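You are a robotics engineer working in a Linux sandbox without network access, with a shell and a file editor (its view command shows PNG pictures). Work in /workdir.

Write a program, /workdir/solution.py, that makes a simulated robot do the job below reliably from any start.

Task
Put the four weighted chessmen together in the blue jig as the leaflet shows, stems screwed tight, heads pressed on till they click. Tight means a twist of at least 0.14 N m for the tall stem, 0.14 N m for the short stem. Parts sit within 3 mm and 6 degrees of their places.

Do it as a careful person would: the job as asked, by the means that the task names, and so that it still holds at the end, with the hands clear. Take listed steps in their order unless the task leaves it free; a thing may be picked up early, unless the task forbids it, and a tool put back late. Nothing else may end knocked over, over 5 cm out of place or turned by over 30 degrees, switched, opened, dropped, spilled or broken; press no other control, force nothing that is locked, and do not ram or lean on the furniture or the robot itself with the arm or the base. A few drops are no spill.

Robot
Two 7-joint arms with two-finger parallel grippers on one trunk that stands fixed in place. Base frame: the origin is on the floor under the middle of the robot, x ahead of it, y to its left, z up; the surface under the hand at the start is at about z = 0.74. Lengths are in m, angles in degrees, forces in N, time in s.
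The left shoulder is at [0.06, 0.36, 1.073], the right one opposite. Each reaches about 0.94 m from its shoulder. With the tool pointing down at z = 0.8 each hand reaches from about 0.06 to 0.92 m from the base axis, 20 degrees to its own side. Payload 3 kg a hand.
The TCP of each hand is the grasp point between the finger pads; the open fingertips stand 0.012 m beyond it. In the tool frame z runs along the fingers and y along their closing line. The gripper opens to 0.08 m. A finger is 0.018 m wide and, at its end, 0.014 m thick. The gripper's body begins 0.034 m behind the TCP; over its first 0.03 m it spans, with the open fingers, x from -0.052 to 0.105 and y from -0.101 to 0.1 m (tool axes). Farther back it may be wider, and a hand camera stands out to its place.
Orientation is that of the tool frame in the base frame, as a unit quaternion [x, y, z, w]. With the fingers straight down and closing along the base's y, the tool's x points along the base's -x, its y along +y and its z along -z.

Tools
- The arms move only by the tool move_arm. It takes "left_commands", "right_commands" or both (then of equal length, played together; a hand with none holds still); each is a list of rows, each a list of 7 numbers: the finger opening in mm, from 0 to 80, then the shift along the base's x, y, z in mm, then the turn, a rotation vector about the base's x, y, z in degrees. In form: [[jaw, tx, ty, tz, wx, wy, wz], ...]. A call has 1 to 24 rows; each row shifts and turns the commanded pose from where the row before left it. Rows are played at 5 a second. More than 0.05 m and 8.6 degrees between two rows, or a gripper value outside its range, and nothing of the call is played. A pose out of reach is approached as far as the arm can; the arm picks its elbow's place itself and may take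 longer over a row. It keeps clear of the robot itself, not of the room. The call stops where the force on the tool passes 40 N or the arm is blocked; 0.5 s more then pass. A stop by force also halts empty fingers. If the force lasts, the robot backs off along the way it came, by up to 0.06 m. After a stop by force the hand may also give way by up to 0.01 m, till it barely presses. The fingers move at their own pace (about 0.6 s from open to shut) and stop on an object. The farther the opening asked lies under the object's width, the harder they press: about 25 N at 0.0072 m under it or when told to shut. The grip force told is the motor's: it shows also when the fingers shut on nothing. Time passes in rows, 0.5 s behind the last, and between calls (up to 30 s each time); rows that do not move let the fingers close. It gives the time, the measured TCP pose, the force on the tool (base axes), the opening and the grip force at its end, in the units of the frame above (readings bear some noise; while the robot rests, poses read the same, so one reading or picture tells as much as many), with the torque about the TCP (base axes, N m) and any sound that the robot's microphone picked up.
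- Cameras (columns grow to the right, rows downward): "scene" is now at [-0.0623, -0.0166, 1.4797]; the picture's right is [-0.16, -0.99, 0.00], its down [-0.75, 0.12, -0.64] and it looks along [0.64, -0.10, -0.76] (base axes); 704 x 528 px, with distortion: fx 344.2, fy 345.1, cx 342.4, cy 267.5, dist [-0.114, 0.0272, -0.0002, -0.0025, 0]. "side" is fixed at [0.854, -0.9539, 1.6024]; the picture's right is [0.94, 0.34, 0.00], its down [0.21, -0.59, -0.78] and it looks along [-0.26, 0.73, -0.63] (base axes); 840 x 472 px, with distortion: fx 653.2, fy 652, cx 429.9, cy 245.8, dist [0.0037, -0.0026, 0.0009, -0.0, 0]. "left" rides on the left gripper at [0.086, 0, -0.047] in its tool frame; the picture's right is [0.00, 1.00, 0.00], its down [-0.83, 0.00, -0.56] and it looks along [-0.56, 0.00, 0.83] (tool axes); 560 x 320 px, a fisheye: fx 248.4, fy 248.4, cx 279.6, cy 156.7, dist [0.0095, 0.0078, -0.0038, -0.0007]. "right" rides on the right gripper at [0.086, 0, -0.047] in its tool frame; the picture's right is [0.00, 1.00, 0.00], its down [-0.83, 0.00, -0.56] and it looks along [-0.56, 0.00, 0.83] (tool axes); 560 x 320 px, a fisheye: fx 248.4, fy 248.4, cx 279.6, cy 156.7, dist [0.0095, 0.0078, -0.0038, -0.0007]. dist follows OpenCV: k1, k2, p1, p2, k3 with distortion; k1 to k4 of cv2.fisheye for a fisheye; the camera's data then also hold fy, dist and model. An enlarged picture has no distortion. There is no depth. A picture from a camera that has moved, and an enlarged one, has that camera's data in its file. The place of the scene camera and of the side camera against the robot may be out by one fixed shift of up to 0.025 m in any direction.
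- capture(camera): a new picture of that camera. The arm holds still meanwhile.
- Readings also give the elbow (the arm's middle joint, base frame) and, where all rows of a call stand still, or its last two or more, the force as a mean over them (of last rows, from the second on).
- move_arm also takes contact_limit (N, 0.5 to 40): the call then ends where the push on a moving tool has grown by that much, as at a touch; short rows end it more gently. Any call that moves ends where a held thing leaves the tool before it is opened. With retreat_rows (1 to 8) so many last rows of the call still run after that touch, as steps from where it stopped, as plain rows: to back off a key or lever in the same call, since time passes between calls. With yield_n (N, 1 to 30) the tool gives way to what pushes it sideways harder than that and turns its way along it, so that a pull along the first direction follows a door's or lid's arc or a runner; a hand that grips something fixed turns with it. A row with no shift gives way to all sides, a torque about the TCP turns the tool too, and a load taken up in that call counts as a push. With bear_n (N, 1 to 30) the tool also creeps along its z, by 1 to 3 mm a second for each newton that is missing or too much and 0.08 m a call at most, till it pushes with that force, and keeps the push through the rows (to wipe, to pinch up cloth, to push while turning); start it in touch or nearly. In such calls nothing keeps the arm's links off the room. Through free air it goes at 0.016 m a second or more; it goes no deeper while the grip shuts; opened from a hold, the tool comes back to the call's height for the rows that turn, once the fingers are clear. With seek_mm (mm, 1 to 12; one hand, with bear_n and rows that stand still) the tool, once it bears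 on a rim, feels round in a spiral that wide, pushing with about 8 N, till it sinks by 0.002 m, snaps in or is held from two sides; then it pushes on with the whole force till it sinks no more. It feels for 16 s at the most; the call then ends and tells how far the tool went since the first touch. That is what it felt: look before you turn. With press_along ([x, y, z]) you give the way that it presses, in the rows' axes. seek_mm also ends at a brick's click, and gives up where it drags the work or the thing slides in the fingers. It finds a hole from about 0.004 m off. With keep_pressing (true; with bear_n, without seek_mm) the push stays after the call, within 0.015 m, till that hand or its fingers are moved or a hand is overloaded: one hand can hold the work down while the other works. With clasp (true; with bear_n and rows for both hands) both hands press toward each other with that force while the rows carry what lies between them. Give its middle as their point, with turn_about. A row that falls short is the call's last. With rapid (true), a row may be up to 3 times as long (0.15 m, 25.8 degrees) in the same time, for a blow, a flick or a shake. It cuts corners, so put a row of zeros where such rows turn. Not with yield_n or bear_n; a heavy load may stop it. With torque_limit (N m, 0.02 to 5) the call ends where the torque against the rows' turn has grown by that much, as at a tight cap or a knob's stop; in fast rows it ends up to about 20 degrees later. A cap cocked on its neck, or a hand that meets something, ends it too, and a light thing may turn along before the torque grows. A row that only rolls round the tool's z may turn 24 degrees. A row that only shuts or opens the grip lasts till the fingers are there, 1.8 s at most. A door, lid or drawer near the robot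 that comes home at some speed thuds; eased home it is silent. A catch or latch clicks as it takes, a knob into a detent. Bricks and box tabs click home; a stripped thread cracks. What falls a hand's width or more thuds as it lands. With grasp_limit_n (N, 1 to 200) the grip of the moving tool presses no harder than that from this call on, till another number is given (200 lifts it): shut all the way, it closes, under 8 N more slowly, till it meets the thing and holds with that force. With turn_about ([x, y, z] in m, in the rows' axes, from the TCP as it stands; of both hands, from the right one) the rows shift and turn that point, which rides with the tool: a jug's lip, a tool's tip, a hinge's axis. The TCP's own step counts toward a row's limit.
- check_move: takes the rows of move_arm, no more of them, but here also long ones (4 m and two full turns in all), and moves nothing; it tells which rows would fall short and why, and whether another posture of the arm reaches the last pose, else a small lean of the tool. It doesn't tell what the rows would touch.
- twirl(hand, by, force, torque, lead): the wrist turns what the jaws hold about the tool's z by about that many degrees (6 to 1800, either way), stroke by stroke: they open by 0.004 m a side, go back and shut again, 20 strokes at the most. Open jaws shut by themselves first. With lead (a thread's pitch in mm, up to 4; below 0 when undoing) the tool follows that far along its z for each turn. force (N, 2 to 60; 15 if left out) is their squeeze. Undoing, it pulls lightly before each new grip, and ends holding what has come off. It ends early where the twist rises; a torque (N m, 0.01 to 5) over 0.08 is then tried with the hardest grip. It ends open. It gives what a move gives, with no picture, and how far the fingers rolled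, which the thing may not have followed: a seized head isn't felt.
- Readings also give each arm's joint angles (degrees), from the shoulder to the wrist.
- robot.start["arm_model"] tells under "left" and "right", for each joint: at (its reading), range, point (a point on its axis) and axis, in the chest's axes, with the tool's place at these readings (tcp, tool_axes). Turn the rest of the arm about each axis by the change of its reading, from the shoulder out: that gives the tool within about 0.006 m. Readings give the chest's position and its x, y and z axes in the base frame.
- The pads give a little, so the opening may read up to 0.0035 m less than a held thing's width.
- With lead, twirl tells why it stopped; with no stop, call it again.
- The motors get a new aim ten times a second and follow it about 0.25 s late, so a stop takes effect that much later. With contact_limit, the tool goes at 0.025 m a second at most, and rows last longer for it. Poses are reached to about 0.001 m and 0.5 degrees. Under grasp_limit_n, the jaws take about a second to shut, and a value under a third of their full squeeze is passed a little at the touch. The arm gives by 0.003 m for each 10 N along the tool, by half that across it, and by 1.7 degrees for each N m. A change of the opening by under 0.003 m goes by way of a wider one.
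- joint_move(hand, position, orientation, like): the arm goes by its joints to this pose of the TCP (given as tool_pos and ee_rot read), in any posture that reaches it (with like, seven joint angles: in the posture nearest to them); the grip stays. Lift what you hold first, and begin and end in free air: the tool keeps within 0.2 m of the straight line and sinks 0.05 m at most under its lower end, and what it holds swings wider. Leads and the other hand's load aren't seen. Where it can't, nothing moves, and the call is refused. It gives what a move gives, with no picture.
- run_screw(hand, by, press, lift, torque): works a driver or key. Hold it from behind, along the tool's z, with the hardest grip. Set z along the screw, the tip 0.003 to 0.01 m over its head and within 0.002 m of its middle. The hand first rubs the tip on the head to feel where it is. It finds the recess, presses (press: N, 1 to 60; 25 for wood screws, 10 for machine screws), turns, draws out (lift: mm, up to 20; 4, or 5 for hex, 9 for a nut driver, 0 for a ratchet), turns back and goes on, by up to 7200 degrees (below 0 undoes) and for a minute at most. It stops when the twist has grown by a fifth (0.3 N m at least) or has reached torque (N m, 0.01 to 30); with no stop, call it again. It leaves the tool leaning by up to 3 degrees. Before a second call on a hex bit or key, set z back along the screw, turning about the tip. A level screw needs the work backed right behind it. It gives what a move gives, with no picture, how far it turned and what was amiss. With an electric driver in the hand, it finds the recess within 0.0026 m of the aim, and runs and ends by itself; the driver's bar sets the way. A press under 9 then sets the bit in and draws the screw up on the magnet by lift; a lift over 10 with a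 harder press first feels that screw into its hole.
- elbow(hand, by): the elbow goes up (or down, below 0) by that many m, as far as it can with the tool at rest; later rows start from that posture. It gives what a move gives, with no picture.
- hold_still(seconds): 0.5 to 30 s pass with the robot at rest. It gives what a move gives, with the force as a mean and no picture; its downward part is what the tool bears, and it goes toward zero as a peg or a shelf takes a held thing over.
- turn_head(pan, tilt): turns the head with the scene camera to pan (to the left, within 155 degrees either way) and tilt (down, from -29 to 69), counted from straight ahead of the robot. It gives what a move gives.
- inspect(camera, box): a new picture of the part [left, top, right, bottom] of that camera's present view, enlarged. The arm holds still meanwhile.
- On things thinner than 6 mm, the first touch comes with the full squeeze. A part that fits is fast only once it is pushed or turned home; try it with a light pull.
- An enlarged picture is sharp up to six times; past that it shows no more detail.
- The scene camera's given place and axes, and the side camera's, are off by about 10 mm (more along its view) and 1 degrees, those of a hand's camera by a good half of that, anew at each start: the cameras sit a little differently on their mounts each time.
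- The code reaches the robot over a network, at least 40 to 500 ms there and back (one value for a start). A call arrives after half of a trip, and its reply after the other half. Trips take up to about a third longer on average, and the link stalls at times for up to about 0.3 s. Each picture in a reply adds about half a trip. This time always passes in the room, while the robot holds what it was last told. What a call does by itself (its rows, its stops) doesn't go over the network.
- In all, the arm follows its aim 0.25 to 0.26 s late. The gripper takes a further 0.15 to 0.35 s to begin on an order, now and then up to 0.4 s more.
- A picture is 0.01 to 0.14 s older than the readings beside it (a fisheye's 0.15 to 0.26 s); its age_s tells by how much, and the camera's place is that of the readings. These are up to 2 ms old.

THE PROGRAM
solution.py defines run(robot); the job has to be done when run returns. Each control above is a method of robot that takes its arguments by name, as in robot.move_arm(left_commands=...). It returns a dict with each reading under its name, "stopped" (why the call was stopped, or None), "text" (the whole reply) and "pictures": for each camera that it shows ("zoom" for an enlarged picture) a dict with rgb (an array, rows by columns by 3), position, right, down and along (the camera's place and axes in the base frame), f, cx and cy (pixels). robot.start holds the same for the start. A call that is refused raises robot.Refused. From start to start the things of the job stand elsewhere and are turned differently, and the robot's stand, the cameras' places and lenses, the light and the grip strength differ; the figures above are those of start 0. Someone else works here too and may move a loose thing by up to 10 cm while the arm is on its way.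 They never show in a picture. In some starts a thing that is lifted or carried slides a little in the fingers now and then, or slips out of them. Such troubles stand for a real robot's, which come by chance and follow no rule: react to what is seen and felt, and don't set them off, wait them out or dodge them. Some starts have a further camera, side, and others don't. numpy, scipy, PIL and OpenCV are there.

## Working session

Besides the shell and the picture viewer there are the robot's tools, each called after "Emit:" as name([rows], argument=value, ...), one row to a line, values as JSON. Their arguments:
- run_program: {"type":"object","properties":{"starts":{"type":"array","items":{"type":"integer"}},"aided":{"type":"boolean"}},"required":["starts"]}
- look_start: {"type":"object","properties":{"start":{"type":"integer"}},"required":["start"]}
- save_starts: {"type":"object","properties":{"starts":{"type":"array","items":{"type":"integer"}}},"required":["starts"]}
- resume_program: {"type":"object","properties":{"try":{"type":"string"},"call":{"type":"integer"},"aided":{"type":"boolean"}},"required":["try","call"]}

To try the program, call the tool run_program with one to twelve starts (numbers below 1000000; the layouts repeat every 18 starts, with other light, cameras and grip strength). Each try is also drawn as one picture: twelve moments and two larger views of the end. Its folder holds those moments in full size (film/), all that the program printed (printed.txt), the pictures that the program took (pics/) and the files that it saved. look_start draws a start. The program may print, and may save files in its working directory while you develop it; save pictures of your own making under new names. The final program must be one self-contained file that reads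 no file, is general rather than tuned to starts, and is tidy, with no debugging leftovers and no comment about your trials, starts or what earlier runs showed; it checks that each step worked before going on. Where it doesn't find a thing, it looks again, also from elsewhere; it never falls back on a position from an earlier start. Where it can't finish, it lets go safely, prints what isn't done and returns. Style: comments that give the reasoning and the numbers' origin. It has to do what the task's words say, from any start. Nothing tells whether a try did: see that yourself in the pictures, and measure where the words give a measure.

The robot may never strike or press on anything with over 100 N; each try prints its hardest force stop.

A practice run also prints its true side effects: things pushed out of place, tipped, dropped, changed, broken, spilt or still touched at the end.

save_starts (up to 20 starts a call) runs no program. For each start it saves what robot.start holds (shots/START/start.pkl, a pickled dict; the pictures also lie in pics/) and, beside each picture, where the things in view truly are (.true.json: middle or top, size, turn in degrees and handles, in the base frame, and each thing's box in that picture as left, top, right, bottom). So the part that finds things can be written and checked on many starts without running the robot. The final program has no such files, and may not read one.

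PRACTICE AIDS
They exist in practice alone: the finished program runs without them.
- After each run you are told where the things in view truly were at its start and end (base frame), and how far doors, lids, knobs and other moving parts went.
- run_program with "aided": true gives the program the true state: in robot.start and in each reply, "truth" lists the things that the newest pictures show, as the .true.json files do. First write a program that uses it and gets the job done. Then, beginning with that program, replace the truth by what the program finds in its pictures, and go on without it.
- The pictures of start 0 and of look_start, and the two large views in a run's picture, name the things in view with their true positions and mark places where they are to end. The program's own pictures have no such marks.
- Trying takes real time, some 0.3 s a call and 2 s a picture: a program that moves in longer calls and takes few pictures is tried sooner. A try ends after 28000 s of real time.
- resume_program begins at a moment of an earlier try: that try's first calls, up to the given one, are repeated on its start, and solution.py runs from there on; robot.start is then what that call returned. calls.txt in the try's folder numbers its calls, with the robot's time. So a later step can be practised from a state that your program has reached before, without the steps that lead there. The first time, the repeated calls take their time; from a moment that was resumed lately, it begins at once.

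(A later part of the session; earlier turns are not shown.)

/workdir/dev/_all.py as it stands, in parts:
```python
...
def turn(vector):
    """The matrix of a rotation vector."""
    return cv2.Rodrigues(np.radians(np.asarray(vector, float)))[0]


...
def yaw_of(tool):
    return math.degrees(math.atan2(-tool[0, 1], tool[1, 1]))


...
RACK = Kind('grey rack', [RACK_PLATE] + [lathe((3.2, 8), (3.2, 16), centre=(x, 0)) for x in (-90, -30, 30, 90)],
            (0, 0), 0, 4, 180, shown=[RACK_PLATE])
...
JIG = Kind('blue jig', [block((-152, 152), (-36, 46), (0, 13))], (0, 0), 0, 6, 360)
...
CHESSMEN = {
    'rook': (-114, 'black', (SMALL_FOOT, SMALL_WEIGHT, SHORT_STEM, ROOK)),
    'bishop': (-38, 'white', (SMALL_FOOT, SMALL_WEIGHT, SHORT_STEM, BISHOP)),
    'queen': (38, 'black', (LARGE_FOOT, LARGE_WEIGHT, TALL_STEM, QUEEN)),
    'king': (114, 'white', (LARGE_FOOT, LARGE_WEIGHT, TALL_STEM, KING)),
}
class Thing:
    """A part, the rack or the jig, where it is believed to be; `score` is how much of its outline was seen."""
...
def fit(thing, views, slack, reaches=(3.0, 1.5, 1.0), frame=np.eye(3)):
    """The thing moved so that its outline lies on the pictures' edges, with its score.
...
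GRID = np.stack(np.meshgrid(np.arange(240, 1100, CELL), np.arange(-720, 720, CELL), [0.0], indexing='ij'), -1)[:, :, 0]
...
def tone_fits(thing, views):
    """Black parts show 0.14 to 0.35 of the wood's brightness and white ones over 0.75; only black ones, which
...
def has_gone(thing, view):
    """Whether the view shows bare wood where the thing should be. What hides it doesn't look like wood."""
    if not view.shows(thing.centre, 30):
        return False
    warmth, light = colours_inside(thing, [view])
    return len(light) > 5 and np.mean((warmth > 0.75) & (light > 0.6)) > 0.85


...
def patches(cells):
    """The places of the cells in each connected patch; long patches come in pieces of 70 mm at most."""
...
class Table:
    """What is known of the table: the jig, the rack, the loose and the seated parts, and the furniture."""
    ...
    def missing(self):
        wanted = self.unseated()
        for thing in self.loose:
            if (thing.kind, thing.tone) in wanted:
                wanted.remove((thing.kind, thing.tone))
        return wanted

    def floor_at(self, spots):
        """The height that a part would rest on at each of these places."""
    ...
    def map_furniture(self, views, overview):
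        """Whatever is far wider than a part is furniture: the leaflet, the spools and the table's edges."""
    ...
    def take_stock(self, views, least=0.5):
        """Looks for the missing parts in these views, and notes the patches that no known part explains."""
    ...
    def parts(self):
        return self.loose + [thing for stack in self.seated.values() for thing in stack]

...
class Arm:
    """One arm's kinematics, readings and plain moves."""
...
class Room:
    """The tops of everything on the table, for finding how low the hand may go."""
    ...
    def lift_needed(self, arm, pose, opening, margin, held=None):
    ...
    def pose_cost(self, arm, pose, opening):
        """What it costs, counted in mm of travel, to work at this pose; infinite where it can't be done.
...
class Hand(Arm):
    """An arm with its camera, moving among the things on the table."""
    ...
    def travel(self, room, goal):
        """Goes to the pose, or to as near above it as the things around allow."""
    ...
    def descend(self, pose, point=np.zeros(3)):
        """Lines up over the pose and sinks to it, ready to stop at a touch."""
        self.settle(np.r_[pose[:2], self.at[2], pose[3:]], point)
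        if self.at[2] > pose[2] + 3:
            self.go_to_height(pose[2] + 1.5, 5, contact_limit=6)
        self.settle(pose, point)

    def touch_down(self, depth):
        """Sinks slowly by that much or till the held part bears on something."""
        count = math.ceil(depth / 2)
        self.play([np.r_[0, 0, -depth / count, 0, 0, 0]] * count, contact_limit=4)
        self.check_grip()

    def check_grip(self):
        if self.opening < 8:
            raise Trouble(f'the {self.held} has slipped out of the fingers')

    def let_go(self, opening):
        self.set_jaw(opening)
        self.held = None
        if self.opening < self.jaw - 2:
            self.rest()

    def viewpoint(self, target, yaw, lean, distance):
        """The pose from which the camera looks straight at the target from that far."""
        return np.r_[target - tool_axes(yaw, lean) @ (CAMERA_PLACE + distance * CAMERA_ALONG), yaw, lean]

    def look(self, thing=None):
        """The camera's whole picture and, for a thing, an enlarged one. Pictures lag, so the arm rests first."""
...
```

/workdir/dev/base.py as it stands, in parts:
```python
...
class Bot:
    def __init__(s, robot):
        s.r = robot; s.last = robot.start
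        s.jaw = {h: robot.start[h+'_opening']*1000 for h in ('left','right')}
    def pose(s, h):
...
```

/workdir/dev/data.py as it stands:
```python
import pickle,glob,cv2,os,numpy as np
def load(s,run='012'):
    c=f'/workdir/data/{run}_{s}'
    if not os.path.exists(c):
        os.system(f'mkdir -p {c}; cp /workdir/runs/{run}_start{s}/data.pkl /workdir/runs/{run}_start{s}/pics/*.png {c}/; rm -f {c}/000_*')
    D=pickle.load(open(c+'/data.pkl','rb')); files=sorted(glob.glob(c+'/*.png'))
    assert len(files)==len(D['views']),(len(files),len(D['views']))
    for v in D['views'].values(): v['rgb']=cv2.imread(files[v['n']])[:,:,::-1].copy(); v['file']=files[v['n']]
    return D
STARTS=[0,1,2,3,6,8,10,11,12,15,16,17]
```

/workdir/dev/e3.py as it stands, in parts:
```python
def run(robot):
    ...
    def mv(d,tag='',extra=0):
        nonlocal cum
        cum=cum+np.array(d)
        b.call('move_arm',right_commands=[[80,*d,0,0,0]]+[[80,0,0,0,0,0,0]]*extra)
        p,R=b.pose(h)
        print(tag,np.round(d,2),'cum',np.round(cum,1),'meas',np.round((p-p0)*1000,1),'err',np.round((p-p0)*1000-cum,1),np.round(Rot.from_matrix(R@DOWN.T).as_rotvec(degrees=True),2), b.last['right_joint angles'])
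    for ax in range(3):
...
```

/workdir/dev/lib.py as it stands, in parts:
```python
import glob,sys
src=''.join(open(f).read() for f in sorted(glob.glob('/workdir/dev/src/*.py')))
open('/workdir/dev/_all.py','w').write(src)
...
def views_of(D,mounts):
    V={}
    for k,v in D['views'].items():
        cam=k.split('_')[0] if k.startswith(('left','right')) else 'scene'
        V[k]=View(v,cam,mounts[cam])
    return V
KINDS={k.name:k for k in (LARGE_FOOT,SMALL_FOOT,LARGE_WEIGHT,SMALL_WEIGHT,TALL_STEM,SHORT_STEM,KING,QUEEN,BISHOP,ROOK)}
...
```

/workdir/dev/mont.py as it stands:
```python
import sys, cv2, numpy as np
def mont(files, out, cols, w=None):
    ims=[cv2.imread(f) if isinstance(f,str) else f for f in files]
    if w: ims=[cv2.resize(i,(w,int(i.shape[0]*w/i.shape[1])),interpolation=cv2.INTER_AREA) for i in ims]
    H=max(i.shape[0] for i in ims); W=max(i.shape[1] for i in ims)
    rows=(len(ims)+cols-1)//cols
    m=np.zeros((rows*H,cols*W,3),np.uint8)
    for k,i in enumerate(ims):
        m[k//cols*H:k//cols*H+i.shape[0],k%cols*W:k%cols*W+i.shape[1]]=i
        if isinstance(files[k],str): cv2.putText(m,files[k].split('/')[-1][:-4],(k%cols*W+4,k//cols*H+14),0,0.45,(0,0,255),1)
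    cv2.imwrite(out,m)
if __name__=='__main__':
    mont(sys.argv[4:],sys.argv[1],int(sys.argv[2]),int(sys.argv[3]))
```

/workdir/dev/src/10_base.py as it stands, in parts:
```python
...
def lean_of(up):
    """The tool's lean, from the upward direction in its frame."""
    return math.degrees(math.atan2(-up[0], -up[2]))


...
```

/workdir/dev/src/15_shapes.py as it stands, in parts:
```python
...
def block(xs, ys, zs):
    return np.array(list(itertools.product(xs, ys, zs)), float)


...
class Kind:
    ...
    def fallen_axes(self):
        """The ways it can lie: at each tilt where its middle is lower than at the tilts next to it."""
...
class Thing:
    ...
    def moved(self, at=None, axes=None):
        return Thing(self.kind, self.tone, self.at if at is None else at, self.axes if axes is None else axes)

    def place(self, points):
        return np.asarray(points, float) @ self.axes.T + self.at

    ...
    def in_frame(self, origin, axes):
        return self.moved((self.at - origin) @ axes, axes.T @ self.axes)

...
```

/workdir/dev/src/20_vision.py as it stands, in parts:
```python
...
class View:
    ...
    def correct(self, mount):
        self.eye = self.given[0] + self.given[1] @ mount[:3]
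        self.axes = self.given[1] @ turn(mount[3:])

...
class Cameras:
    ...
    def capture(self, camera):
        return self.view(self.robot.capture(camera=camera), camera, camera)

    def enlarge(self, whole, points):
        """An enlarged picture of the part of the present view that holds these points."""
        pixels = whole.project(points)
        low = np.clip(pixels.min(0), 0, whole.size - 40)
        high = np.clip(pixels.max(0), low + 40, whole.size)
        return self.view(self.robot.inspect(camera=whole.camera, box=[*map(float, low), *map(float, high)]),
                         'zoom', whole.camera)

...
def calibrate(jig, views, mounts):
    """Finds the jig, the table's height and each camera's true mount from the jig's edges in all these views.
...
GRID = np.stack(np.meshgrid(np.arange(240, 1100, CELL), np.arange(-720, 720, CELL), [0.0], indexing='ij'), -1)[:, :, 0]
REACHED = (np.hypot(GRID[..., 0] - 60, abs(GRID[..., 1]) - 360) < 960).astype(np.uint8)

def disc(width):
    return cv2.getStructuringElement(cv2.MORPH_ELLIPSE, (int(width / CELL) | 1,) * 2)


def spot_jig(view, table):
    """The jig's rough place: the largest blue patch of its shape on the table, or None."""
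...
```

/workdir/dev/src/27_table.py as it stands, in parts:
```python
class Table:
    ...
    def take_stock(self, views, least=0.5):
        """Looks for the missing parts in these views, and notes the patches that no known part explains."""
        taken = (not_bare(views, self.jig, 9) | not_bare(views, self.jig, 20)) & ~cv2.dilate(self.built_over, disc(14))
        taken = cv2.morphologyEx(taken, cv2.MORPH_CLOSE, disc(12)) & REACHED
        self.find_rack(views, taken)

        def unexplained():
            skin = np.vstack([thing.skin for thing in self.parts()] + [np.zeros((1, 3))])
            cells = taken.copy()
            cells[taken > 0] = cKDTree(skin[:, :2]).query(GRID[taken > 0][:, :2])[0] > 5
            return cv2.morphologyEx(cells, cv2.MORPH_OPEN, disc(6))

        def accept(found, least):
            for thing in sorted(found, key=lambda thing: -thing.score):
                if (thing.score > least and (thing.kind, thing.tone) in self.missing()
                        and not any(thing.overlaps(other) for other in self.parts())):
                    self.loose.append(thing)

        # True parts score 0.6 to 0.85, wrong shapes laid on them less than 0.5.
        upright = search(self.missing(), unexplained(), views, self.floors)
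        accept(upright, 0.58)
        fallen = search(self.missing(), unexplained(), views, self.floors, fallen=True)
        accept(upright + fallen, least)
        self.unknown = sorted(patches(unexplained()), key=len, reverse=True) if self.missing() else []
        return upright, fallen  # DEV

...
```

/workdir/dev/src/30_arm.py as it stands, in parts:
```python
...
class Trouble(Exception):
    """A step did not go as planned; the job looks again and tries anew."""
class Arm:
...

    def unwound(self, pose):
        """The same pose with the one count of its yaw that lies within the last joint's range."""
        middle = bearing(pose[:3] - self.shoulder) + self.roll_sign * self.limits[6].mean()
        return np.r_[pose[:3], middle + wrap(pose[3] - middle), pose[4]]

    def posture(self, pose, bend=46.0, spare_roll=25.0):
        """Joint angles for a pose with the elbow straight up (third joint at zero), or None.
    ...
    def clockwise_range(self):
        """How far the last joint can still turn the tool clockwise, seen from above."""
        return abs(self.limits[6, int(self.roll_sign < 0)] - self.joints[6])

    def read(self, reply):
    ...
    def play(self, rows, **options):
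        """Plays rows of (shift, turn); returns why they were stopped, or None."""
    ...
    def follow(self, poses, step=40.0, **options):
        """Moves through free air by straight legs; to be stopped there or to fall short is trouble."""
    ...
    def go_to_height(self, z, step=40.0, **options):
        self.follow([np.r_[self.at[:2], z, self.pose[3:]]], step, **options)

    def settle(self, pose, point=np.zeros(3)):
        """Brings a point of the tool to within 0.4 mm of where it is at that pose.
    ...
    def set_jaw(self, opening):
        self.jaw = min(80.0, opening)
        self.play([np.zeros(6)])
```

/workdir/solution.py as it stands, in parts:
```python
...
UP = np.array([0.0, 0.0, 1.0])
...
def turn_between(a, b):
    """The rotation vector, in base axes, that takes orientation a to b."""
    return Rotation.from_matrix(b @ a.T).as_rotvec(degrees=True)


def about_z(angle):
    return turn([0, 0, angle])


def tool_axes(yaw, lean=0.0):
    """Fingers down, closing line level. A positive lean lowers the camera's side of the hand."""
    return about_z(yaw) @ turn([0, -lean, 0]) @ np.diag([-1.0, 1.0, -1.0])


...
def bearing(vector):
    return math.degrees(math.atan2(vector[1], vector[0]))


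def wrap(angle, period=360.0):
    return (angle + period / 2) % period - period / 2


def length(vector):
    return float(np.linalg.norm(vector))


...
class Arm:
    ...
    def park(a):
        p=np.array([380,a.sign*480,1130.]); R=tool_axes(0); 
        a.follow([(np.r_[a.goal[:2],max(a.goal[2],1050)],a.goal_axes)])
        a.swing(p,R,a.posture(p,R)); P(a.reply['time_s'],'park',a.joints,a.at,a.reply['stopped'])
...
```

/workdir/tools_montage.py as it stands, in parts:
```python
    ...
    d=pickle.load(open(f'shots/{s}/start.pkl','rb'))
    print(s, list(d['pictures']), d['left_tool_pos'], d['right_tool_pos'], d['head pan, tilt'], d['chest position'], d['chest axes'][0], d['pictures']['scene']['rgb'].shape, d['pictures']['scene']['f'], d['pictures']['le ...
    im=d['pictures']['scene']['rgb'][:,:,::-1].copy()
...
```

```bash
cd /workdir/dev/src; cat > 40_plan.py <<'E'


# ---------------------------------------------------------------------------------------------------------
# Planning: which hand takes a part, how, and where it puts it.

class Grip:
    """A way to take a part: the tool's pose, the part as it will lie in the tool, and the fingers' openings."""

    def __init__(self, hand, part, yaw, lean):
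        kind, axes, skin = part.kind, tool_axes(yaw, lean), part.skin
        tcp = part.place(UP * kind.band) - axes[:, 2] * (kind.grip_at - kind.band)
        # The pads reach 11.5 beyond the TCP and 9 to each side; they stay 2.5 over what the part rests on.
        tips = tcp[2] + 11.5 * axes[2, 2] - 9 * abs(axes[2, 0])
        rise = max(0.0, skin[:, 2].min() + 2.5 - tips)
        tcp[2] += rise
        x, y, z = ((skin - tcp) @ axes).T
        self.width = 2 * abs(y[(abs(x) < 9) & (z > -8) & (z < 11.5)]).max(initial=0)
        self.opening = min(80.0, 2 * abs(y[skin[:, 2] > tips + rise - 1]).max() + 15)
        self.hand, self.pose, self.held = hand, np.r_[tcp, yaw, lean], part.in_frame(tcp, axes)
        self.cost = math.inf


def is_upright(part):
    """Up to about 25 degrees a part either falls back on its underside or leans on something."""
    return part.tilt < 25


def grips(room, hand, part, lean):
    """The grips at that lean that the hand can take, the cheapest first."""
    if 25 <= part.tilt < 160:
        yaws = bearing(part.axes[:, 2]) + np.array([0, 180])
    else:
        yaws = part.yaw + np.arange(0, 360, 60 if part.kind.role == 'foot' else 15)
    found = [Grip(hand, part, yaw, lean) for yaw in yaws]
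    for grip in found:
        if grip.width > 10:
            grip.cost = room.pose_cost(hand, grip.pose, grip.opening) + 40 * hand.parked
    return sorted((grip for grip in found if grip.cost < math.inf), key=lambda grip: grip.cost)


def best_placing(room, grip, target, at_home):
    """The cost and the tool's pose for putting the gripped part at the target. On the table the part may be
    turned as suits the arm; at home in the jig only as far as it looks the same."""
    hand, held = grip.hand, grip.held
    lean = lean_of(held.axes[:, 2])
    if is_upright(target):
        yaw = target.yaw - bearing(tool_axes(0, lean) @ held.axes[:, 0])
        ways = [(yaw + spin, lean) for spin in range(0, 360, at_home and held.kind.period or 15)]
    else:
        yaw = bearing(target.axes[:, 2])
        ways = [(yaw, wrap(lean - target.tilt)), (yaw + 180, wrap(lean + target.tilt))]
    best = math.inf, None
    for yaw, lean in ways:
        pose = hand.unwound(np.r_[target.centre - tool_axes(yaw, lean) @ held.centre, yaw, lean])
        cost = 0.4 * abs(pose[3] - hand.unwound(grip.pose)[3])
        if at_home and held.kind.role == 'stem':
            # The first turn of the screw is made with this same grip.
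            cost += 3 * max(0, 20 - (pose[3] - hand.unwound(pose)[3] + hand.roll_sign * (
                hand.roll_sign * (pose[3] - bearing(pose[:3] - hand.shoulder)) - hand.limits[6].mean())))
        if cost < best[0] and abs(lean) < 80:
            if not at_home:
                # Where the hand would touch the table first, the part may be let go up to 6 above it.
                drop = max(0.0, room.lift_needed(hand, pose, grip.opening, 14) + 0.01)
                pose[2] += drop
                cost += 40 * drop if drop < 6 else math.inf
            if cost < best[0]:
                best = min(best, (cost + room.pose_cost(hand, pose, grip.opening), pose), key=lambda way: way[0])
    return best


class Planner:
    """Plans one move of a part at a time: home to the jig if it can, else to a better place on the table."""

    def __init__(self, table, hands):
        self.table, self.hands = table, hands

    def next_move(self, part, home):
        """The part to move now, its grip and its target. That may be another part which is in the way."""
        room = Room(self.table, without=[part])
        in_the_way = [other for other in self.table.loose
                      if other is not part and np.hypot(*(other.skin - home.at)[:, :2].T).min() < home.kind.radius + 3]
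        if in_the_way:
            return self.out_of_the_way(in_the_way[0], home.at)
        able = self.able_hands(room, home)
        if not able:
            return self.out_of_the_way(self.blocker(part, home.at, lambda room: self.able_hands(room, home)), home.at)
        if part.tilt < 6:
            moves = [(grip.cost + best_placing(room, grip, home, True)[0], grip)
                     for hand in able for grip in grips(room, hand, part, 0)[:8]]
            cost, grip = min(moves, key=lambda move: move[0], default=(math.inf, None))
            if cost < 700:
                return part, grip, home
        move = self.to_table(room, part, able, home.at)
        if move:
            return move
        return self.out_of_the_way(self.blocker(part, part.at, lambda room: self.to_table(room, part, able, home.at)),
                                   part.at)

    def able_hands(self, room, home):
        """The hands that can put the part home straight from above, with ease if there are such."""
        costs = [best_placing(room, Grip(hand, home, home.yaw, 0), home, True)[0] for hand in self.hands]
        return [hand for hand, cost in zip(self.hands, costs) if cost < min(costs) + 250]

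    def blocker(self, part, place, possible):
        """The loose part near that place without which the move would be possible, else the nearest one."""
        others = sorted((other for other in self.table.loose if other is not part and length(other.at - place) < 220),
                        key=lambda other: length(other.at - place) - other.kind.height)
        if not others:
            raise Trouble(f'no hand can bring the {part} to its place')
        return next((other for other in others[:4] if possible(Room(self.table, without=[part, other]))), others[0])

    def out_of_the_way(self, part, place):
        move = self.to_table(Room(self.table, without=[part]), part, self.hands, part.at, clear_of=place)
        if not move:
            raise Trouble(f'the {part} is in the way and cannot be taken')
        return move

    def free_spots(self, room, part, next_hands, toward, clear_of):
        """Bare places on the table that one of the next hands reaches with ease, the handiest first."""
        bare = cv2.dilate(self.table.built_over, disc(160)) == 0
        spots = (GRID + UP * self.table.level)[::12, ::12][bare[::12, ::12]]
        reach = np.array([np.hypot(*(spots - hand.shoulder)[:, :2].T) for hand in next_hands])
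        gap = room.tree.query(spots[:, :2])[0] - part.kind.radius
        # Parts lie from 340 ahead and within 520 to either side, so the table's edges are farther out.
        good = ((reach > 450) & (reach < 700)).any(0) & (gap > 30) & (spots[:, 0] > 400) & (abs(spots[:, 1]) < 480)
        if clear_of is not None:
            good &= np.linalg.norm(spots - clear_of, axis=1) > 160
        cost = (np.linalg.norm(spots - part.at, axis=1) + np.linalg.norm(spots - toward, axis=1)
                - 4 * np.minimum(gap, 100))
        chosen = []
        for spot in spots[good][np.argsort(cost[good])]:
            if len(chosen) < 6 and all(length(spot - other) > 70 for other in chosen):
                chosen.append(spot)
        return chosen

    def to_table(self, room, part, next_hands, toward, clear_of=None):
        """A move to a free spot, where the part stands upright. A fallen part that can't be stood up at once is
        laid there with its top toward the arm, which suits the next move."""
        kind = part.kind
        spots = self.free_spots(room, part, next_hands, toward, clear_of)
        leans = (0, 8, -8, 16, -16, 22, -22, 26, -26, 32, -32, 40, -40, 46, -46)
        by_lean = functools.cache(lambda lean: [grip for hand in self.hands for grip in grips(room, hand, part, lean)[:3]])
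        for standing in (True, False)[:2 - is_upright(part)]:
            best = math.inf, None
            for lean in leans:
                for grip in by_lean(lean) if 6 * abs(lean) < best[0] else ():
                    for rank, spot in enumerate(spots):
                        axes = np.eye(3) if standing else about_z(bearing(grip.hand.shoulder - spot)) @ kind.fallen_axes()[0]
                        target = part.moved(spot - UP * (kind.corners @ axes[2]).min(), axes)
                        cost = grip.cost + 40 * rank
                        if cost < best[0]:
                            cost += best_placing(room, grip, target, False)[0]
                        if cost < best[0]:
                            best = cost, (part, grip, target)
            if best[1]:
                return best[1]
        return None
E
python3 - <<'E'
p='40_plan.py'; s=open(p).read()
a=s.index("            # The first turn of the screw"); b=s.index("        if cost < best[0] and abs(lean) < 80:")
s=s[:a]+'''            # The first clockwise turn of the screw is made with this same grip.
            cost += 3 * max(0, hand.middle_yaw(pose[:3]) + 10 - pose[3])
'''+s[b:]
open(p,'w').write(s)
p='30_arm.py'; s=open(p).read()
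s=s.replace('''    def unwound(self, pose):
        """The same pose with the one count of its yaw that lies within the last joint's range."""
        middle = bearing(pose[:3] - self.shoulder) + self.roll_sign * self.limits[6].mean()
''','''    def middle_yaw(self, tcp):
        """The tool's yaw at that place with the last joint in the middle of its range."""
        return bearing(tcp - self.shoulder) + self.roll_sign * self.limits[6].mean()

    def unwound(self, pose):
        """The same pose with the one count of its yaw that lies within the last joint's range."""
        middle = self.middle_yaw(pose[:3])
''')
open(p,'w').write(s)
E
cat > 50_job.py <<'E'


# ---------------------------------------------------------------------------------------------------------
# The job

TABLE_HEIGHT = 740.0  # as the task gives it; the calibration refines it

# By role: how high above its home a part's underside may first meet what is below it (the pocket's rim, the
# stud's top, the peg's top), and how high it rests before it is fastened (the thread's and the snap's start).
FIRST_MEETS = {'foot': 5, 'weight': 20, 'stem': 12, 'head': 8}
RESTS_AT = {'foot': 0, 'weight': 0, 'stem': 6, 'head': 4.5}


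class Job:
    def __init__(self, robot):
        self.robot, self.cameras, self.table = robot, Cameras(robot), None
        self.hands = [Hand(robot, side, self.cameras) for side in ('left', 'right')]
        self.close_views = []

    # ----- looking round

    def use(self, hand):
        """Only one hand is over the table at a time."""
        for other in self.hands:
            if other is not hand:
                other.park()

    def look_from_head(self):
        """The whole table from the head, and eight enlarged tiles of it."""
        self.use(None)
        for pan, tilt in ((0, 42), (20, 48), (-20, 48)):
            self.robot.turn_head(pan=pan, tilt=tilt)
            self.robot.hold_still(seconds=0.5)
            overview = self.cameras.capture('scene')
            jig = self.table.jig if self.table else spot_jig(overview, TABLE_HEIGHT)
            if jig:
                tiles = [block((x, x + 340), (y, y + 300), (TABLE_HEIGHT, TABLE_HEIGHT + 40))
                         for x in (300, 620) for y in (-600, -300, 0, 300)]
                return jig, overview, [self.cameras.enlarge(overview, tile) for tile in tiles]
        raise Trouble('the blue jig is not in sight')

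    def look_from(self, hand, poses):
        """Pictures from poses that are all well above the parts."""
        self.use(hand)
        views = []
        for pose in poses:
            if hand.posture(pose) is not None:
                hand.parked = False
                hand.follow(np.linspace(hand.pose, hand.unwound(pose), 6)[1:])
                views.append(hand.look())
        return views

    def sweep_poses(self, hand):
        """Four views that cover the hand's half of the table from 300 above it."""
        side = np.sign(hand.shoulder[1])
        return [np.array([x, side * y, 1050, 0, lean])
                for x, y, lean in ((640, 130, -15), (680, 380, -5), (420, 400, -10), (420, 130, -10))]

    def calibration_poses(self, hand, jig):
        """Views of the jig with the wrist turned all ways, from about as near as the parts will be looked at."""
        target = jig.place([math.copysign(45, hand.shoulder[1]), 0, JIG.height])
        middle, heading = hand.middle_yaw(target), bearing(target - hand.shoulder)
        level = [hand.viewpoint(target, middle + spin, 0, 190 + 50 * (i % 2))
                 for i, spin in enumerate(np.linspace(-130, 130, 7) * hand.roll_sign)]
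        return [hand.viewpoint(target, heading, -25, 260)] + level + [hand.viewpoint(target, heading, 15, 290)]

    def survey(self):
        """Finds all loose parts anew; the first time also the jig, the furniture and the cameras' true places."""
        jig, overview, tiles = self.look_from_head()
        sweeps, of_jig = [], []
        for hand in self.hands:
            sweeps += self.look_from(hand, self.sweep_poses(hand))
            if not self.table:
                of_jig += self.look_from(hand, self.calibration_poses(hand, jig))
        views = tiles + sweeps
        if not self.table:
            jig = calibrate(jig, views + of_jig, self.cameras.mounts)
            note('jig', jig.at, jig.yaw, jig.score, self.cameras.mounts)  # DEV
            if jig.score < 0.5:
                raise Trouble('the cameras do not agree on the jig')
            for view in [overview] + views + of_jig:
                view.correct(self.cameras.mounts[view.camera])
            self.table = Table(jig)
            self.table.map_furniture(views, overview)
        self.table.loose, views, self.close_views = [], views + self.close_views, []
        self.table.take_stock(views)
        for spin, least in ((0, 0.5), (70, 0.42), (-70, 0.35)):
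            note('stock', [f'{t} {t.at.round()} {t.tilt:.0f} {t.score:.2f}' for t in self.table.loose], 'missing', [(k.name, t) for k, t in self.table.missing()], [p.mean(0).round() for p in self.table.unknown])  # DEV
            if not self.table.unknown:
                break
            for patch in self.table.unknown[:6]:
                views += self.look_closer(np.r_[patch.mean(0), self.table.level + 15], spin)
            self.table.take_stock(views, least)

    def look_closer(self, spot, spin):
        """A near view of a spot, from the side that is turned by `spin` from the nearer arm's own."""
        hand = min(self.hands, key=lambda hand: length(spot - hand.shoulder))
        for lean, distance in ((0, 200), (15, 240), (25, 320), (-15, 240)):
            pose = hand.viewpoint(spot, bearing(spot - hand.shoulder) + spin, lean, distance)
            if hand.posture(pose) is not None:
                self.use(hand)
                hand.travel(Room(self.table), pose)
                return [self.cameras.enlarge(hand.look(), spot + block((-55, 55), (-55, 55), (-15, 40)))]
        return []

    def check_unmoved(self, view, busy_with=None):
        for part in self.table.loose:
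            if part is not busy_with and has_gone(part, view):
                raise Trouble(f'the {part} is no longer where it was')

    def look_at(self, hand, thing, pose):
        """Looks at a thing from 75 back along the tool from the pose that grips it, clear of the fingers."""
        self.use(hand)
        pose = np.r_[pose[:3] - 75 * tool_axes(*pose[3:])[:, 2], pose[3:]]
        hand.travel(Room(self.table), pose)
        whole, close = hand.look(thing)
        self.close_views = [close]
        self.check_unmoved(whole, thing)
        return close

    # ----- taking and putting down

    def locate(self, part, grip):
        """Fits the part in a close picture, right before it is taken."""
        grip.hand.jaw = grip.opening
        view = self.look_at(grip.hand, part, grip.pose)
        tip = 0.2 if part.tilt < 6 else 5
        spin = 10 if part.kind.period or not is_upright(part) else 0.1
        if part.tilt < 3:
            # One picture tells the distance poorly; what the part stands on tells it well.
            part = part.moved(np.r_[part.at[:2], self.table.floor_at(part.at)[0]], about_z(part.yaw))
        found = fit(part, [view], [4, 4, 0.1 if part.tilt < 3 else 0.5, tip, tip, spin], (6, 3, 1.5, 1))
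        dev_fit('locate', part, found, view)  # DEV
        if found.score < 0.4 or not tone_fits(found, [view]):
            raise Trouble(f'the {part} is not where it was seen')
        return found

    def grasp(self, part, grip):
        hand = grip.hand
        hand.jaw = grip.opening
        hand.travel(Room(self.table), grip.pose)
        hand.descend(grip.pose)
        self.close_views = []
        before = part.in_frame(hand.at, hand.axes)
        hand.set_jaw(0)
        note('gripped', str(part), 'width', grip.width, 'opening', hand.opening)  # DEV
        # The pads give by up to 3.5, and a hexagon taken by its corners may settle on its flats.
        if not min(grip.width, part.kind.grip_width) - 5 < hand.opening < grip.width + 3:
            hand.set_jaw(grip.opening)
            raise Trouble(f'the fingers did not find the {part}')
        # Closing, the fingers have pushed the part into their middle.
        hand.held = before.moved(before.at - [0, before.place(UP * part.kind.band)[1], 0])

    def look_in_hand(self, hand):
        """Corrects the part's pose in the fingers, in which it may slide and swing, but not shift sideways."""
        expected = hand.part()
        view = hand.look(expected)[1]
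        found = fit(expected, [view], [3, 0.2, 3, 0.3, 5, 0.3], (4, 2, 1, 1), hand.axes)
        dev_fit('in hand', expected, found, view, hand)  # DEV
        hand.check_grip()

    def carry(self, grip, target, at_home):
        """Carries the held part to just above the target; returns the pose that puts it there."""
        hand, room = grip.hand, Room(self.table)
        grip.held = hand.held
        pose = best_placing(room, grip, target, at_home)[1]
        if pose is None:
            raise Trouble(f'there is no room to put the {target} down')
        hand.travel(room, pose)
        hand.check_grip()
        self.look_in_hand(hand)
        return pose

    def set_down(self, grip, target):
        hand = grip.hand
        pose = self.carry(grip, target, False)
        hand.descend(pose + [0, 0, 6, 0, 0])
        hand.touch_down(hand.at[2] - pose[2] + min(2.5, -Room(self.table).lift_needed(hand, pose, grip.opening, 0)))
        part = hand.part()
        hand.let_go(grip.opening)
        self.table.loose.append(part.moved(part.at - UP * (part.skin[:, 2].min() - self.table.level)))
        hand.go_to_height(hand.at[2] + 30, 10)

    def fetch(self, home):
        """Takes a part for that home, after whatever moves on the table are needed; returns the grip."""
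        planner = Planner(self.table, self.hands)
        for _ in range(7):
            alike = [part for part in self.table.loose if part.kind is home.kind and part.tone == home.tone]
            if not alike:
                raise Trouble(f'no {home} is to be seen')
            self.check_unmoved(self.cameras.capture('scene'))
            part, grip, target = planner.next_move(min(alike, key=lambda part: length(part.at - home.at)), home)
            note('move', str(part), part.at, grip.hand.side, grip.pose, 'cost', grip.cost, 'to', target.at, target.tilt)  # DEV
            found = self.locate(part, grip)
            self.table.loose[self.table.loose.index(part)] = found
            exact = min(grips(Room(self.table, without=[found]), grip.hand, found, grip.pose[4]),
                        key=lambda other: other.cost + 8 * abs(wrap(other.pose[3] - grip.pose[3])), default=None)
            if exact and length(found.centre - part.centre) < 5:
                self.grasp(found, exact)
                self.table.loose.remove(found)
                if target is home:
                    return exact
                self.set_down(exact, target)
        raise Trouble(f'the {home} could not be brought within reach')

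    # ----- putting together

    def insert(self, grip, home):
        """Lowers the held part into its place, feeling round for it where it lands on an edge."""
        hand, role = grip.hand, home.kind.role
        pose = self.carry(grip, home, True)
        hand.descend(pose + [0, 0, FIRST_MEETS[role] + 4, 0, 0], hand.held.at)
        hand.touch_down(self.height_over(hand, home) - RESTS_AT[role] + 3)
        note('touched at', self.height_over(hand, home), (hand.part().at - home.at)[:2])  # DEV
        if self.height_over(hand, home) > RESTS_AT[role] + 2.2:
            hand.play([np.zeros(6)] * 2, bear_n=6, seek_mm=3)
            hand.check_grip()
            note('sought to', self.height_over(hand, home), (hand.part().at - home.at)[:2])  # DEV
        if self.height_over(hand, home) > RESTS_AT[role] + 2.2:
            raise Trouble(f'the {home} does not go into its place')

    @staticmethod
    def height_over(hand, home):
        return hand.part().at[2] - home.at[2]

    def screw_tight(self, hand, home):
        hand.held = None
        hand.play([np.r_[0, 0, 0, 0, 0, -12]] * int(min(10, (hand.clockwise_range() - 15) / 12)), bear_n=4)
        for _ in range(4):
            hand.read(self.robot.twirl(hand=hand.side, by=720, lead=2, torque=0.17))
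            if 'twist' in hand.text:
                break
        hand.set_jaw(38)
        collar = np.r_[home.at + UP * (home.kind.height - 8), hand.middle_yaw(home.at) + 40, 0]
        hand.go_to_height(collar[2])
        hand.follow(np.linspace(hand.pose, collar, 3)[1:])
        hand.settle(collar)
        hand.set_jaw(0)
        hand.play([np.zeros(6)] * 5)
        for _ in range(8):
            hand.play([np.r_[0, 0, 0, 0, 0, -1]] + [np.zeros(6)] * 4)
        hand.set_jaw(38)

    def press_on(self, hand, home):
        hand.play([np.zeros(6)] * 10, bear_n=15)
        note('pressed to', self.height_over(hand, home))  # DEV

    def install(self, name, stage):
        home = self.table.home(name, stage)
        grip = self.fetch(home)
        hand = grip.hand
        self.insert(grip, home)
        if home.kind.role == 'stem':
            self.screw_tight(hand, home)
        elif home.kind.role == 'head':
            self.press_on(hand, home)
        hand.let_go(grip.opening)
        self.table.seated[name].append(home)
        hand.go_to_height(hand.at[2] + 30, 10)
        view = self.look_at(hand, home, Grip(hand, home, hand.pose[3], 0).pose)
        found = fit(home, [view], [0.7, 0.7, 4, 1, 1, 10 if home.kind.period else 0.1], (5, 2.5, 1.2, 1))
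        dev_fit('placed', home, found, view)  # DEV
        self.close_views = []

    def recover(self):
        """Puts down whatever a hand still holds, and gets both hands clear."""
        for hand in self.hands:
            if hand.held and hand.opening > 8:
                part, room = hand.part(), Room(self.table)
                grip = Grip(hand, part, *hand.pose[3:])
                for spot in Planner(self.table, self.hands).free_spots(room, part, [hand], part.at, None)[:1]:
                    self.set_down(grip, part.moved(spot, np.eye(3)))
            if not hand.parked:
                hand.let_go(max(hand.opening + 12, 40))
                hand.go_to_height(max(hand.at[2], 930), 20)

    def work(self):
        self.survey()
        for stage in range(4):
            for name in CHESSMEN:
                for _ in range(5):
                    try:
                        if len(self.table.seated[name]) == stage:
                            self.install(name, stage)
                        break
                    except Trouble as trouble:
                        print(name, stage, trouble)
                        note('TROUBLE', name, stage, trouble)  # DEV
                        self.recover()
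                        self.survey()
                else:
                    raise Trouble('giving up')
        self.use(None)


def run(robot):
    dev_start(robot)  # DEV
    try:  # DEV
        Job(robot).work()
    except Exception:  # DEV
        dev_crash()  # DEV
    dev_end()  # DEV
E
cat > 12_dev.py <<'E'


# DEV-BEGIN
import pickle, traceback, time
np.set_printoptions(suppress=True, precision=1, linewidth=250)
DEV = dict(log=None, t=0.0, n=0, truth=[], fits=[], pics=[])
def note(*a):
    if DEV['log']: print('%6.1f' % DEV['t'], *[round(float(v), 2) if isinstance(v, (float, np.floating)) else v for v in a], file=DEV['log'], flush=True)
def dev_start(robot):
    DEV['log'] = open('log.txt', 'w'); DEV['cpu'] = time.process_time()
def dev_crash():
    note('CRASH', traceback.format_exc()); print('CRASH', traceback.format_exc()[-300:])
def dev_end():
    note('END cpu', time.process_time() - DEV['cpu'], 'pictures', DEV['n'])
    pickle.dump(dict(fits=DEV['fits'], pics=DEV['pics']), open('data.pkl', 'wb'))
def dev_reply(arm, r):
    DEV['t'] = r.get('time_s', DEV['t'])
    if r.get('truth'): DEV['truth'] = r['truth']
    extra = [l[:150] for l in r.get('text', '').split('\n') if l and not l.startswith(('left_', 'right_', 'time_s', 'chest', 'head pan', 'right joints', 'left joints', 'stops so'))]
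    note('  .', arm.side[0], arm.pose, 'F', arm.force, 'Tz', round(float(arm.torque[2]), 2), 'o', round(arm.opening, 1), 'q', arm.joints[[2, 3, 6]].round(), extra or '')
def dev_picture(r, name, camera):
    DEV['n'] += 1
    DEV['truth'] = r.get('truth', [])
    DEV['pics'].append(dict({k: v for k, v in r['pictures'][name].items() if k != 'rgb'}, camera=camera, t=DEV['t'], truth=DEV['truth']))
def dev_fit(tag, guess, found, view, hand=None):
    T = [t for t in DEV['truth'] if t['name'].replace('steel ', '') == guess.kind.name]
    t = min(T, key=lambda t: length(np.array(t['centre']) * 1000 - guess.centre), default=None)
    mid = lambda th: th.place(UP * th.kind.height / 2)
    true = '' if t is None else ('true-found', np.array(t['centre']) * 1000 - mid(found), 'yaw', round(float(wrap(t['yaw'] - found.yaw, found.kind.period or 360))), 'tilt', t['tilt'])
    d = mid(found) - mid(guess)
    note(tag, str(guess), 'pic', DEV['n'], 'score', found.score, 'moved', d if hand is None else d @ hand.axes, turn_between(guess.axes, found.axes) @ (np.eye(3) if hand is None else hand.axes), *true)
    DEV['fits'].append(dict(tag=tag, kind=guess.kind.name, tone=guess.tone, guess=(guess.at, guess.axes), found=(found.at, found.axes, found.score), n=DEV['n'], eye=view.eye, axes=view.axes, truth=t, tool=None if hand is None else (hand.at, hand.axes)))
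# DEV-END
E
cat > ../build.py <<'E'
import glob,sys,re
src=''.join(open(f).read() for f in sorted(glob.glob('/workdir/dev/src/*.py')))
if 'final' in sys.argv:
    src=re.sub(r'\n\n# DEV-BEGIN.*?# DEV-END\n','',src,flags=re.S)
    src=''.join(l for l in src.splitlines(True) if not l.rstrip().endswith('# DEV'))
open('/workdir/solution.py','w').write(src)
compile(src,'solution.py','exec'); print(len(src.splitlines()),'lines')
E
cd ..; python3 build.py
```

```text
1515 lines
```

```bash
cd /workdir/dev; cat > mk_tables.py <<'E'
from lib import *
import pickle
cal=pickle.load(open('/workdir/data/cal012.pkl','rb')); out={}
for s in STARTS:
    D=load(s); at,ax,mounts=cal[s][:3]; V=views_of(D,mounts)
    use=[v for k,v in V.items() if k.startswith('tile') or k[-5:-1]=='_sur' or k=='scene']
    W=Table(Thing(JIG,'blue',at,ax)); W.map_furniture(use,V['scene']); W.take_stock(use)
    print(s,'missing',[(k.name,t) for k,t in W.missing()],[p.mean(0).round() for p in W.unknown],W.rack.at,min(t.score for t in W.loose),flush=True)
    out[s]=dict(jig=(at,ax),rack=(W.rack.at,W.rack.axes),built=W.built_over,furn=W.furniture,loose=[(t.kind.name,t.tone,t.at,t.axes) for t in W.loose])
pickle.dump(out,open('/workdir/data/tables.pkl','wb'))
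E
OMP_NUM_THREADS=1 timeout 500 python3 -u mk_tables.py
cat > mock.py <<'E'
from lib import *
import _all,pickle,time
TB=pickle.load(open('/workdir/data/tables.pkl','rb'))
def table_of(s):
    d=TB[s]; W=Table(Thing(JIG,'blue',*d['jig'])); W.rack=Thing(RACK,'steel',*d['rack']); W.built_over=d['built']; W.furniture=d['furn']
    W.loose=[Thing(KINDS[k],t,a,x) for k,t,a,x in d['loose']]; return W
class Mock:
    def __init__(s,start):
        s.start=start; s.state={k:v for k,v in start.items() if k.startswith(('left_','right_'))}; s.t=0; s.arms={h:Arm(s,h) for h in ('left','right')}; s.bad=0
    def put(s,h,at,axes):
        s.state[h+'_tool_pos']=at/1000; s.state[h+'_ee_rot']=Rotation.from_matrix(axes).as_quat()
        q=s.arms[h].posture(np.r_[at,yaw_of(axes),lean_of(axes[2])],bend=28,spare_roll=0)
        if q is None: s.bad+=1; print('   unreachable',h,at,yaw_of(axes),lean_of(axes[2]))
        else: s.state[h+'_joint angles']=q
    def reply(s): return dict(s.state,stopped=None,text='',time_s=s.t)
    def move_arm(s,left_commands=None,right_commands=None,**k):
        h='left' if left_commands else 'right'; at=np.array(s.state[h+'_tool_pos'])*1000; axes=Rotation.from_quat(s.state[h+'_ee_rot']).as_matrix()
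        for r in left_commands or right_commands:
            assert length(r[1:4])<=50 and (length(r[4:])<=8.6 or length(r[4:6])<1e-6),r
            at=at+r[1:4]; axes=turn(r[4:])@axes; s.t+=0.2
        s.t+=0.8; s.state[h+'_opening']=(r[0] or s.width)/1000; s.put(h,at,axes); return s.reply()
    def joint_move(s,hand,position,orientation,like): s.put(hand,np.array(position)*1000,Rotation.from_quat(orientation).as_matrix()); s.t+=3; return s.reply()
    def hold_still(s,seconds): s.t+=seconds; return s.reply()
class MJ(Job):
    def check_unmoved(s,*a): pass
    def look_in_hand(s,h): pass
    def look_at(s,hand,thing,pose):
        s.use(hand); hand.travel(Room(s.table),np.r_[pose[:3]-75*tool_axes(*pose[3:])[:,2],pose[3:]])
        if hand.at[2]-pose[2]>95: print('    high look',thing,(hand.at[2]-pose[2]).round())
    def locate(s,part,grip): grip.hand.jaw=grip.opening; s.look_at(grip.hand,part,grip.pose); return part.moved()
    def grasp(s,part,grip):
        s.robot.width=grip.width-1; s.g=grip; super().grasp(part,grip)
    def set_down(s,grip,target):
        super().set_down(grip,target); p=s.table.loose[-1]
        print('  relay',p,grip.hand.side,grip.pose,'cost',round(grip.cost),'->',grip.hand.pose,p.at,round(p.tilt))
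def go(s,edit=None):
    R=Mock(pickle.load(open(f'/workdir/shots/{s}/start.pkl','rb'))); J=MJ(R); J.table=table_of(s); J.cameras.capture=lambda c:None; J.use(None); t=time.process_time()
    if edit: edit(J.table)
    print('start',s); costs=[]
    for stage in range(4):
        for name in CHESSMEN:
            home=J.table.home(name,stage)
            try:
                g=J.fetch(home); pose=J.carry(g,home,True); g.hand.descend(pose); g.hand.let_go(g.opening); J.table.seated[name].append(home)
                g.hand.go_to_height(g.hand.at[2]+30); J.look_at(g.hand,home,pose); costs.append(g.hand.side[0]+str(round(g.cost)))
            except Trouble as e: print('  TROUBLE',name,stage,e); J.table.seated[name].append(home); [setattr(h,'held',None) for h in J.hands]
    print('  ',' '.join(costs),'sim',round(R.t),'cpu',round(time.process_time()-t))
if __name__=='__main__':
    for s in (map(int,sys.argv[1:]) if sys.argv[1:] else STARTS): go(s)
E
OMP_NUM_THREADS=1 timeout 300 python3 -u mock.py 0 15
```

```text
0 missing [] [] [708.8 -49.5 741.1] 0.6713940316218531
1 missing [] [] [808.2 -99.8 741.2] 0.6876162124505832
2 missing [] [] [758.1 -99.7 741.3] 0.6160888085391875
3 missing [] [] [709.1 -49.5 741.5] 0.6126088184489193
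6 missing [] [] [759.5  49.3 741.3] 0.5976828536133861
8 missing [('bishop head', 'white')] [array([705., -48.]), array([ 711., -106.]), array([701.,   9.]), array([ 716., -162.]), array([ 839., -276.]), array([ 253., -521.]), array([665., 708.]), array([598., 709.]), array([794., 709.]), array([729., 709.]), array([534., 710.]), array([338., 710.]), array([468., 710.]), array([858., 710.]), array([403., 710.]), array([850.,  37.]), array([850., 428.]), array([852.,  97.]), array([922., 710.]), array([850., -26.]), array([272., 711.]), array([249., 505.]), array([845., -85.]), array([ 870., -559.]), array([ 252., -476.]), array([ 846., -597.]), array([ 249., -573.]), array([869., 381.]), array([247., 560.]), array([ 848., -214.]), array([885., 586.]), array([ 850., -145.]), array([854., 480.]), array([ 913., -539.]), array([340., 592.]), array([954., 586.]), array([821., 590.]), array([909., 355.]), array([ 558., -136.]), array([475., 591.]), array([677., 591.]), array([407., 592.]), array([614., 591.]), array([541., 591.]), array([ 244., -622.]), array([ 558., -214.]), array([557.,  13.]), array([ 843., -643.]), array([749., 592.]), array([561., -63.]), array([ 703., -374.]), array([ 849., -686.]), array([ 593., -265.]), array([594.,  64.]), array([ 764., -235.]), array([ 770., -262.]), array([ 401., -363.]), array([ 632., -201.]), array([949., 553.]), array([268., 590.]), array([548.,  50.]), array([ 574., -256.]), array([626.,  52.])] [710.5 -77.2 741.1] 0.6093069677304768
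10 missing [] [] [708.4  49.9 741.1] 0.6054961281405047
11 missing [] [] [708.3  49.1 741.3] 0.63029566221513
12 missing [] [] [858.8 101.8 741.7] 0.6758378046634842
15 missing [] [] [ 740.6 -109.4  740.9] 0.663650051664046
16 missing [] [] [ 720.9 -168.4  740.7] 0.6987599685007223
17 missing [] [] [705.1 -35.2 741.7] 0.5617186212674506
start 0
  relay white king head left [646.3  95.8 765.8 215.   16. ] cost 147 -> [ 695.6  191.6  794.1 -135.    16. ] [696.  192.  741.1] 0
   r0 l8 l0 l0 r0 r58 l0 l0 r0 r0 r0 r0 r50 r0 r33 l0 sim 391 cpu 71
start 15
  relay black small foot left [659.9 264.7 759.3 275.3   0. ] cost 0 -> [480.  168.  787.4 -90.   -0. ] [480. 168. 741.] 0
  relay black rook head left [749.3 112.8 759.6 273.    0. ] cost 7 -> [528.  120.  787.9 -90.   -0. ] [528. 120. 741.] 0
  relay black queen head left [797.1  -5.3 756.1  -5.1  16. ] cost 148 -> [ 669.5  130.   785.8 -200.7   14.6] [696.  120.  750.8] 82
  relay black queen head left [670.9 129.5 757.8 339.3  26. ] cost 156 -> [696.5 123.5 796.1  82.  -56. ] [696. 120. 741.] 0
   r0 r0 l0 l0 r0 l0 l0 l0 r0 r0 r0 r0 r0 r0 l0 l0 sim 489 cpu 78
```

```bash
cd /workdir/dev; python3 - <<'E'
p='src/27_table.py'; s=open(p).read()
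s=s.replace("        self.unknown = sorted(patches(unexplained()), key=len, reverse=True) if self.missing() else []",
"""        left_over = cv2.morphologyEx(unexplained(), cv2.MORPH_OPEN, disc(16))
        self.unknown = sorted(patches(left_over), key=len, reverse=True) if self.missing() else []""")
open(p,'w').write(s)
p='src/20_vision.py'; s=open(p).read()
s=s.replace("REACHED = (np.hypot(GRID[..., 0] - 60, abs(GRID[..., 1]) - 360) < 960).astype(np.uint8)",
"REACHED = ((np.hypot(GRID[..., 0] - 60, abs(GRID[..., 1]) - 360) < 960) & (GRID[..., 0] > 270)\n           & (abs(GRID[..., 1]) < 690)).astype(np.uint8)")
open(p,'w').write(s)
E
OMP_NUM_THREADS=1 timeout 560 python3 -u mock.py 1 2 10 12 > /tmp/m1.txt 2>&1 &
OMP_NUM_THREADS=1 timeout 560 python3 -u mock.py 3 6 16 17 > /tmp/m2.txt 2>&1; wait; cat /tmp/m1.txt /tmp/m2.txt; python3 build.py
```

```text
start 1
  relay black small foot left [602.4 280.6 760.    0.5   0. ] cost 0 -> [480.  144.  787.7  -0.    0. ] [480.  144.  741.2] 0
  relay black large foot left [865.7 256.5 759.5   6.3   8. ] cost 124 -> [574.9 192.  787.6   0.    8.2] [576.  192.  741.3] 0
  relay steel small weight left [834.8  97.8 757.3 330.   16. ] cost 139 -> [478.2 -95.  786.2 -30.   16. ] [480.  -96.  741.2] 0
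  relay steel small weight left [795.2 173.9 755.4 285.    0. ] cost 29 -> [480.  -96.  784.2 -75.    0. ] [480.  -96.  741.2] 0
  relay white bishop head right [ 852.3 -249.9  761.2   -0.     8. ] cost 93 -> [ 743.7 -384.   789.2    0.     8. ] [ 744.  -384.   741.2] 0
   r0 r35 l0 l0 r0 r0 r50 l0 r0 r0 r0 r0 r0 r0 r0 l10 sim 498 cpu 70
start 2
  relay black small foot left [794.5 142.3 759.7 293.    0. ] cost 36 -> [432.  120.  787.8 -60.    0. ] [432.  120.  741.3] 0
  relay steel large weight left [831.   45.4 757.4 330.   16. ] cost 157 -> [479.   25.8 786.3 -60.   15.9] [480.   24.  741.3] 0
    high look black queen head 111.0
    high look white king head 100.0
  relay white king head right [811.4 -48.2 766.4  17.4   8. ] cost 111 -> [576.3 168.1 794.3  15.    7.9] [576.  168.  741.3] 0
   r0 l0 l0 l0 r49 r63 l0 l0 r0 r0 r4 r0 r34 r0 r0 r10 sim 441 cpu 85
start 10
  relay white king head left [600.6 -56.1 774.3 219.    0. ] cost 0 -> [ 432.  -48.  794. -135.   -0.] [432.  -48.  741.1] 0
   l16 l0 l0 l0 l151 l0 l458 r30 r0 r0 r0 r0 l0 l0 l0 l0 sim 392 cpu 58
start 12
  relay steel small weight left [866.5 289.1 756.8 345.    8. ] cost 109 -> [527.   24.3 785.8 -15.    8. ] [528.   24.  741.7] 0
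  relay black tall stem right [ 927.8 -230.3  796.    15.    40. ] cost 294 -> [ 742.8 -336.3  824.2   15.    39.9] [ 744.  -336.   741.7] 0
  relay white king head right [767.1 -42.  766.6 153.9   0. ] cost 96 -> [ 624.  -216.   794.6  150.    -0. ] [ 624.  -216.   741.7] 0
  TROUBLE rook 3 no hand can bring the black rook head to its place
  relay white king head right [ 624.  -216.   766.7  135.     0. ] cost 0 -> [528.  -96.  794.6 135.    0. ] [528.  -96.  741.7] 0
   l9 l0 l0 l0 l0 l0 l0 l0 r11 r26 r0 l24 r8 r0 l0 sim 438 cpu 114
start 3
  relay steel large weight left [839.6 157.7 757.5 330.   16. ] cost 126 -> [742.2 217.  786.5 -30.   16. ] [744.  216.  741.6] 0
  relay black rook head right [650.1 -84.4 760.2   0.1 -22. ] cost 134 -> [ 433.1 -120.   788.3   -0.   -22. ] [ 432.  -120.   741.6] 0
   r0 l0 l0 l0 l0 l113 l0 l0 r0 r0 r0 r0 r0 r0 r29 r0 sim 401 cpu 89
start 6
  relay white bishop head left [708.  102.5 761.6 180.   16. ] cost 146 -> [ 480.5   48.3  789.2 -150.    16. ] [480.   48.  741.3] 0
   unreachable left [480.5 143.9 795.3] -14.999999322737889 15.989311688783602
  relay black queen head left [582.  171.1 767.4 348.7  16. ] cost 146 -> [480.5 143.9 795.3 -15.   16. ] [480.  144.  741.3] 0
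   l51 l0 l0 l0 l0 l0 l0 l0 r0 r0 r0 l0 l0 l0 l0 l8 sim 403 cpu 95
start 16
  relay black rook head right [ 778.3 -129.7  759.8    4.2    8. ] cost 52 -> [ 695.6 -408.   787.7   -0.     8. ] [ 696.  -408.   740.8] 0
    high look black queen head 98.0
  relay black queen head right [ 662.9 -216.2  755.   177.2    0. ] cost 79 -> [ 407.4 -180.7  783.8  207.3   -0.2] [ 432.  -168.   750.7] 82
  relay black queen head left [ 408.6 -180.1  757.7 -152.7  -46. ] cost 276 -> [ 434.2 -164.9  801.8 -126.1   36. ] [ 432.  -168.   740.8] 0
   r0 r0 l0 l0 r0 r64 r0 r0 r0 r0 r0 r0 r0 r14 l0 l0 sim 427 cpu 99
start 17
  relay white bishop head right [794.3 -28.3 761.7  15.    8. ] cost 101 -> [431.7  -0.1 789.6  15.    8. ] [432.    0.  741.7] 0
   l400 l0 l0 l0 l193 l0 l0 l61 r0 r0 r0 r0 r0 r0 l0 l0 sim 381 cpu 65
1517 lines
```

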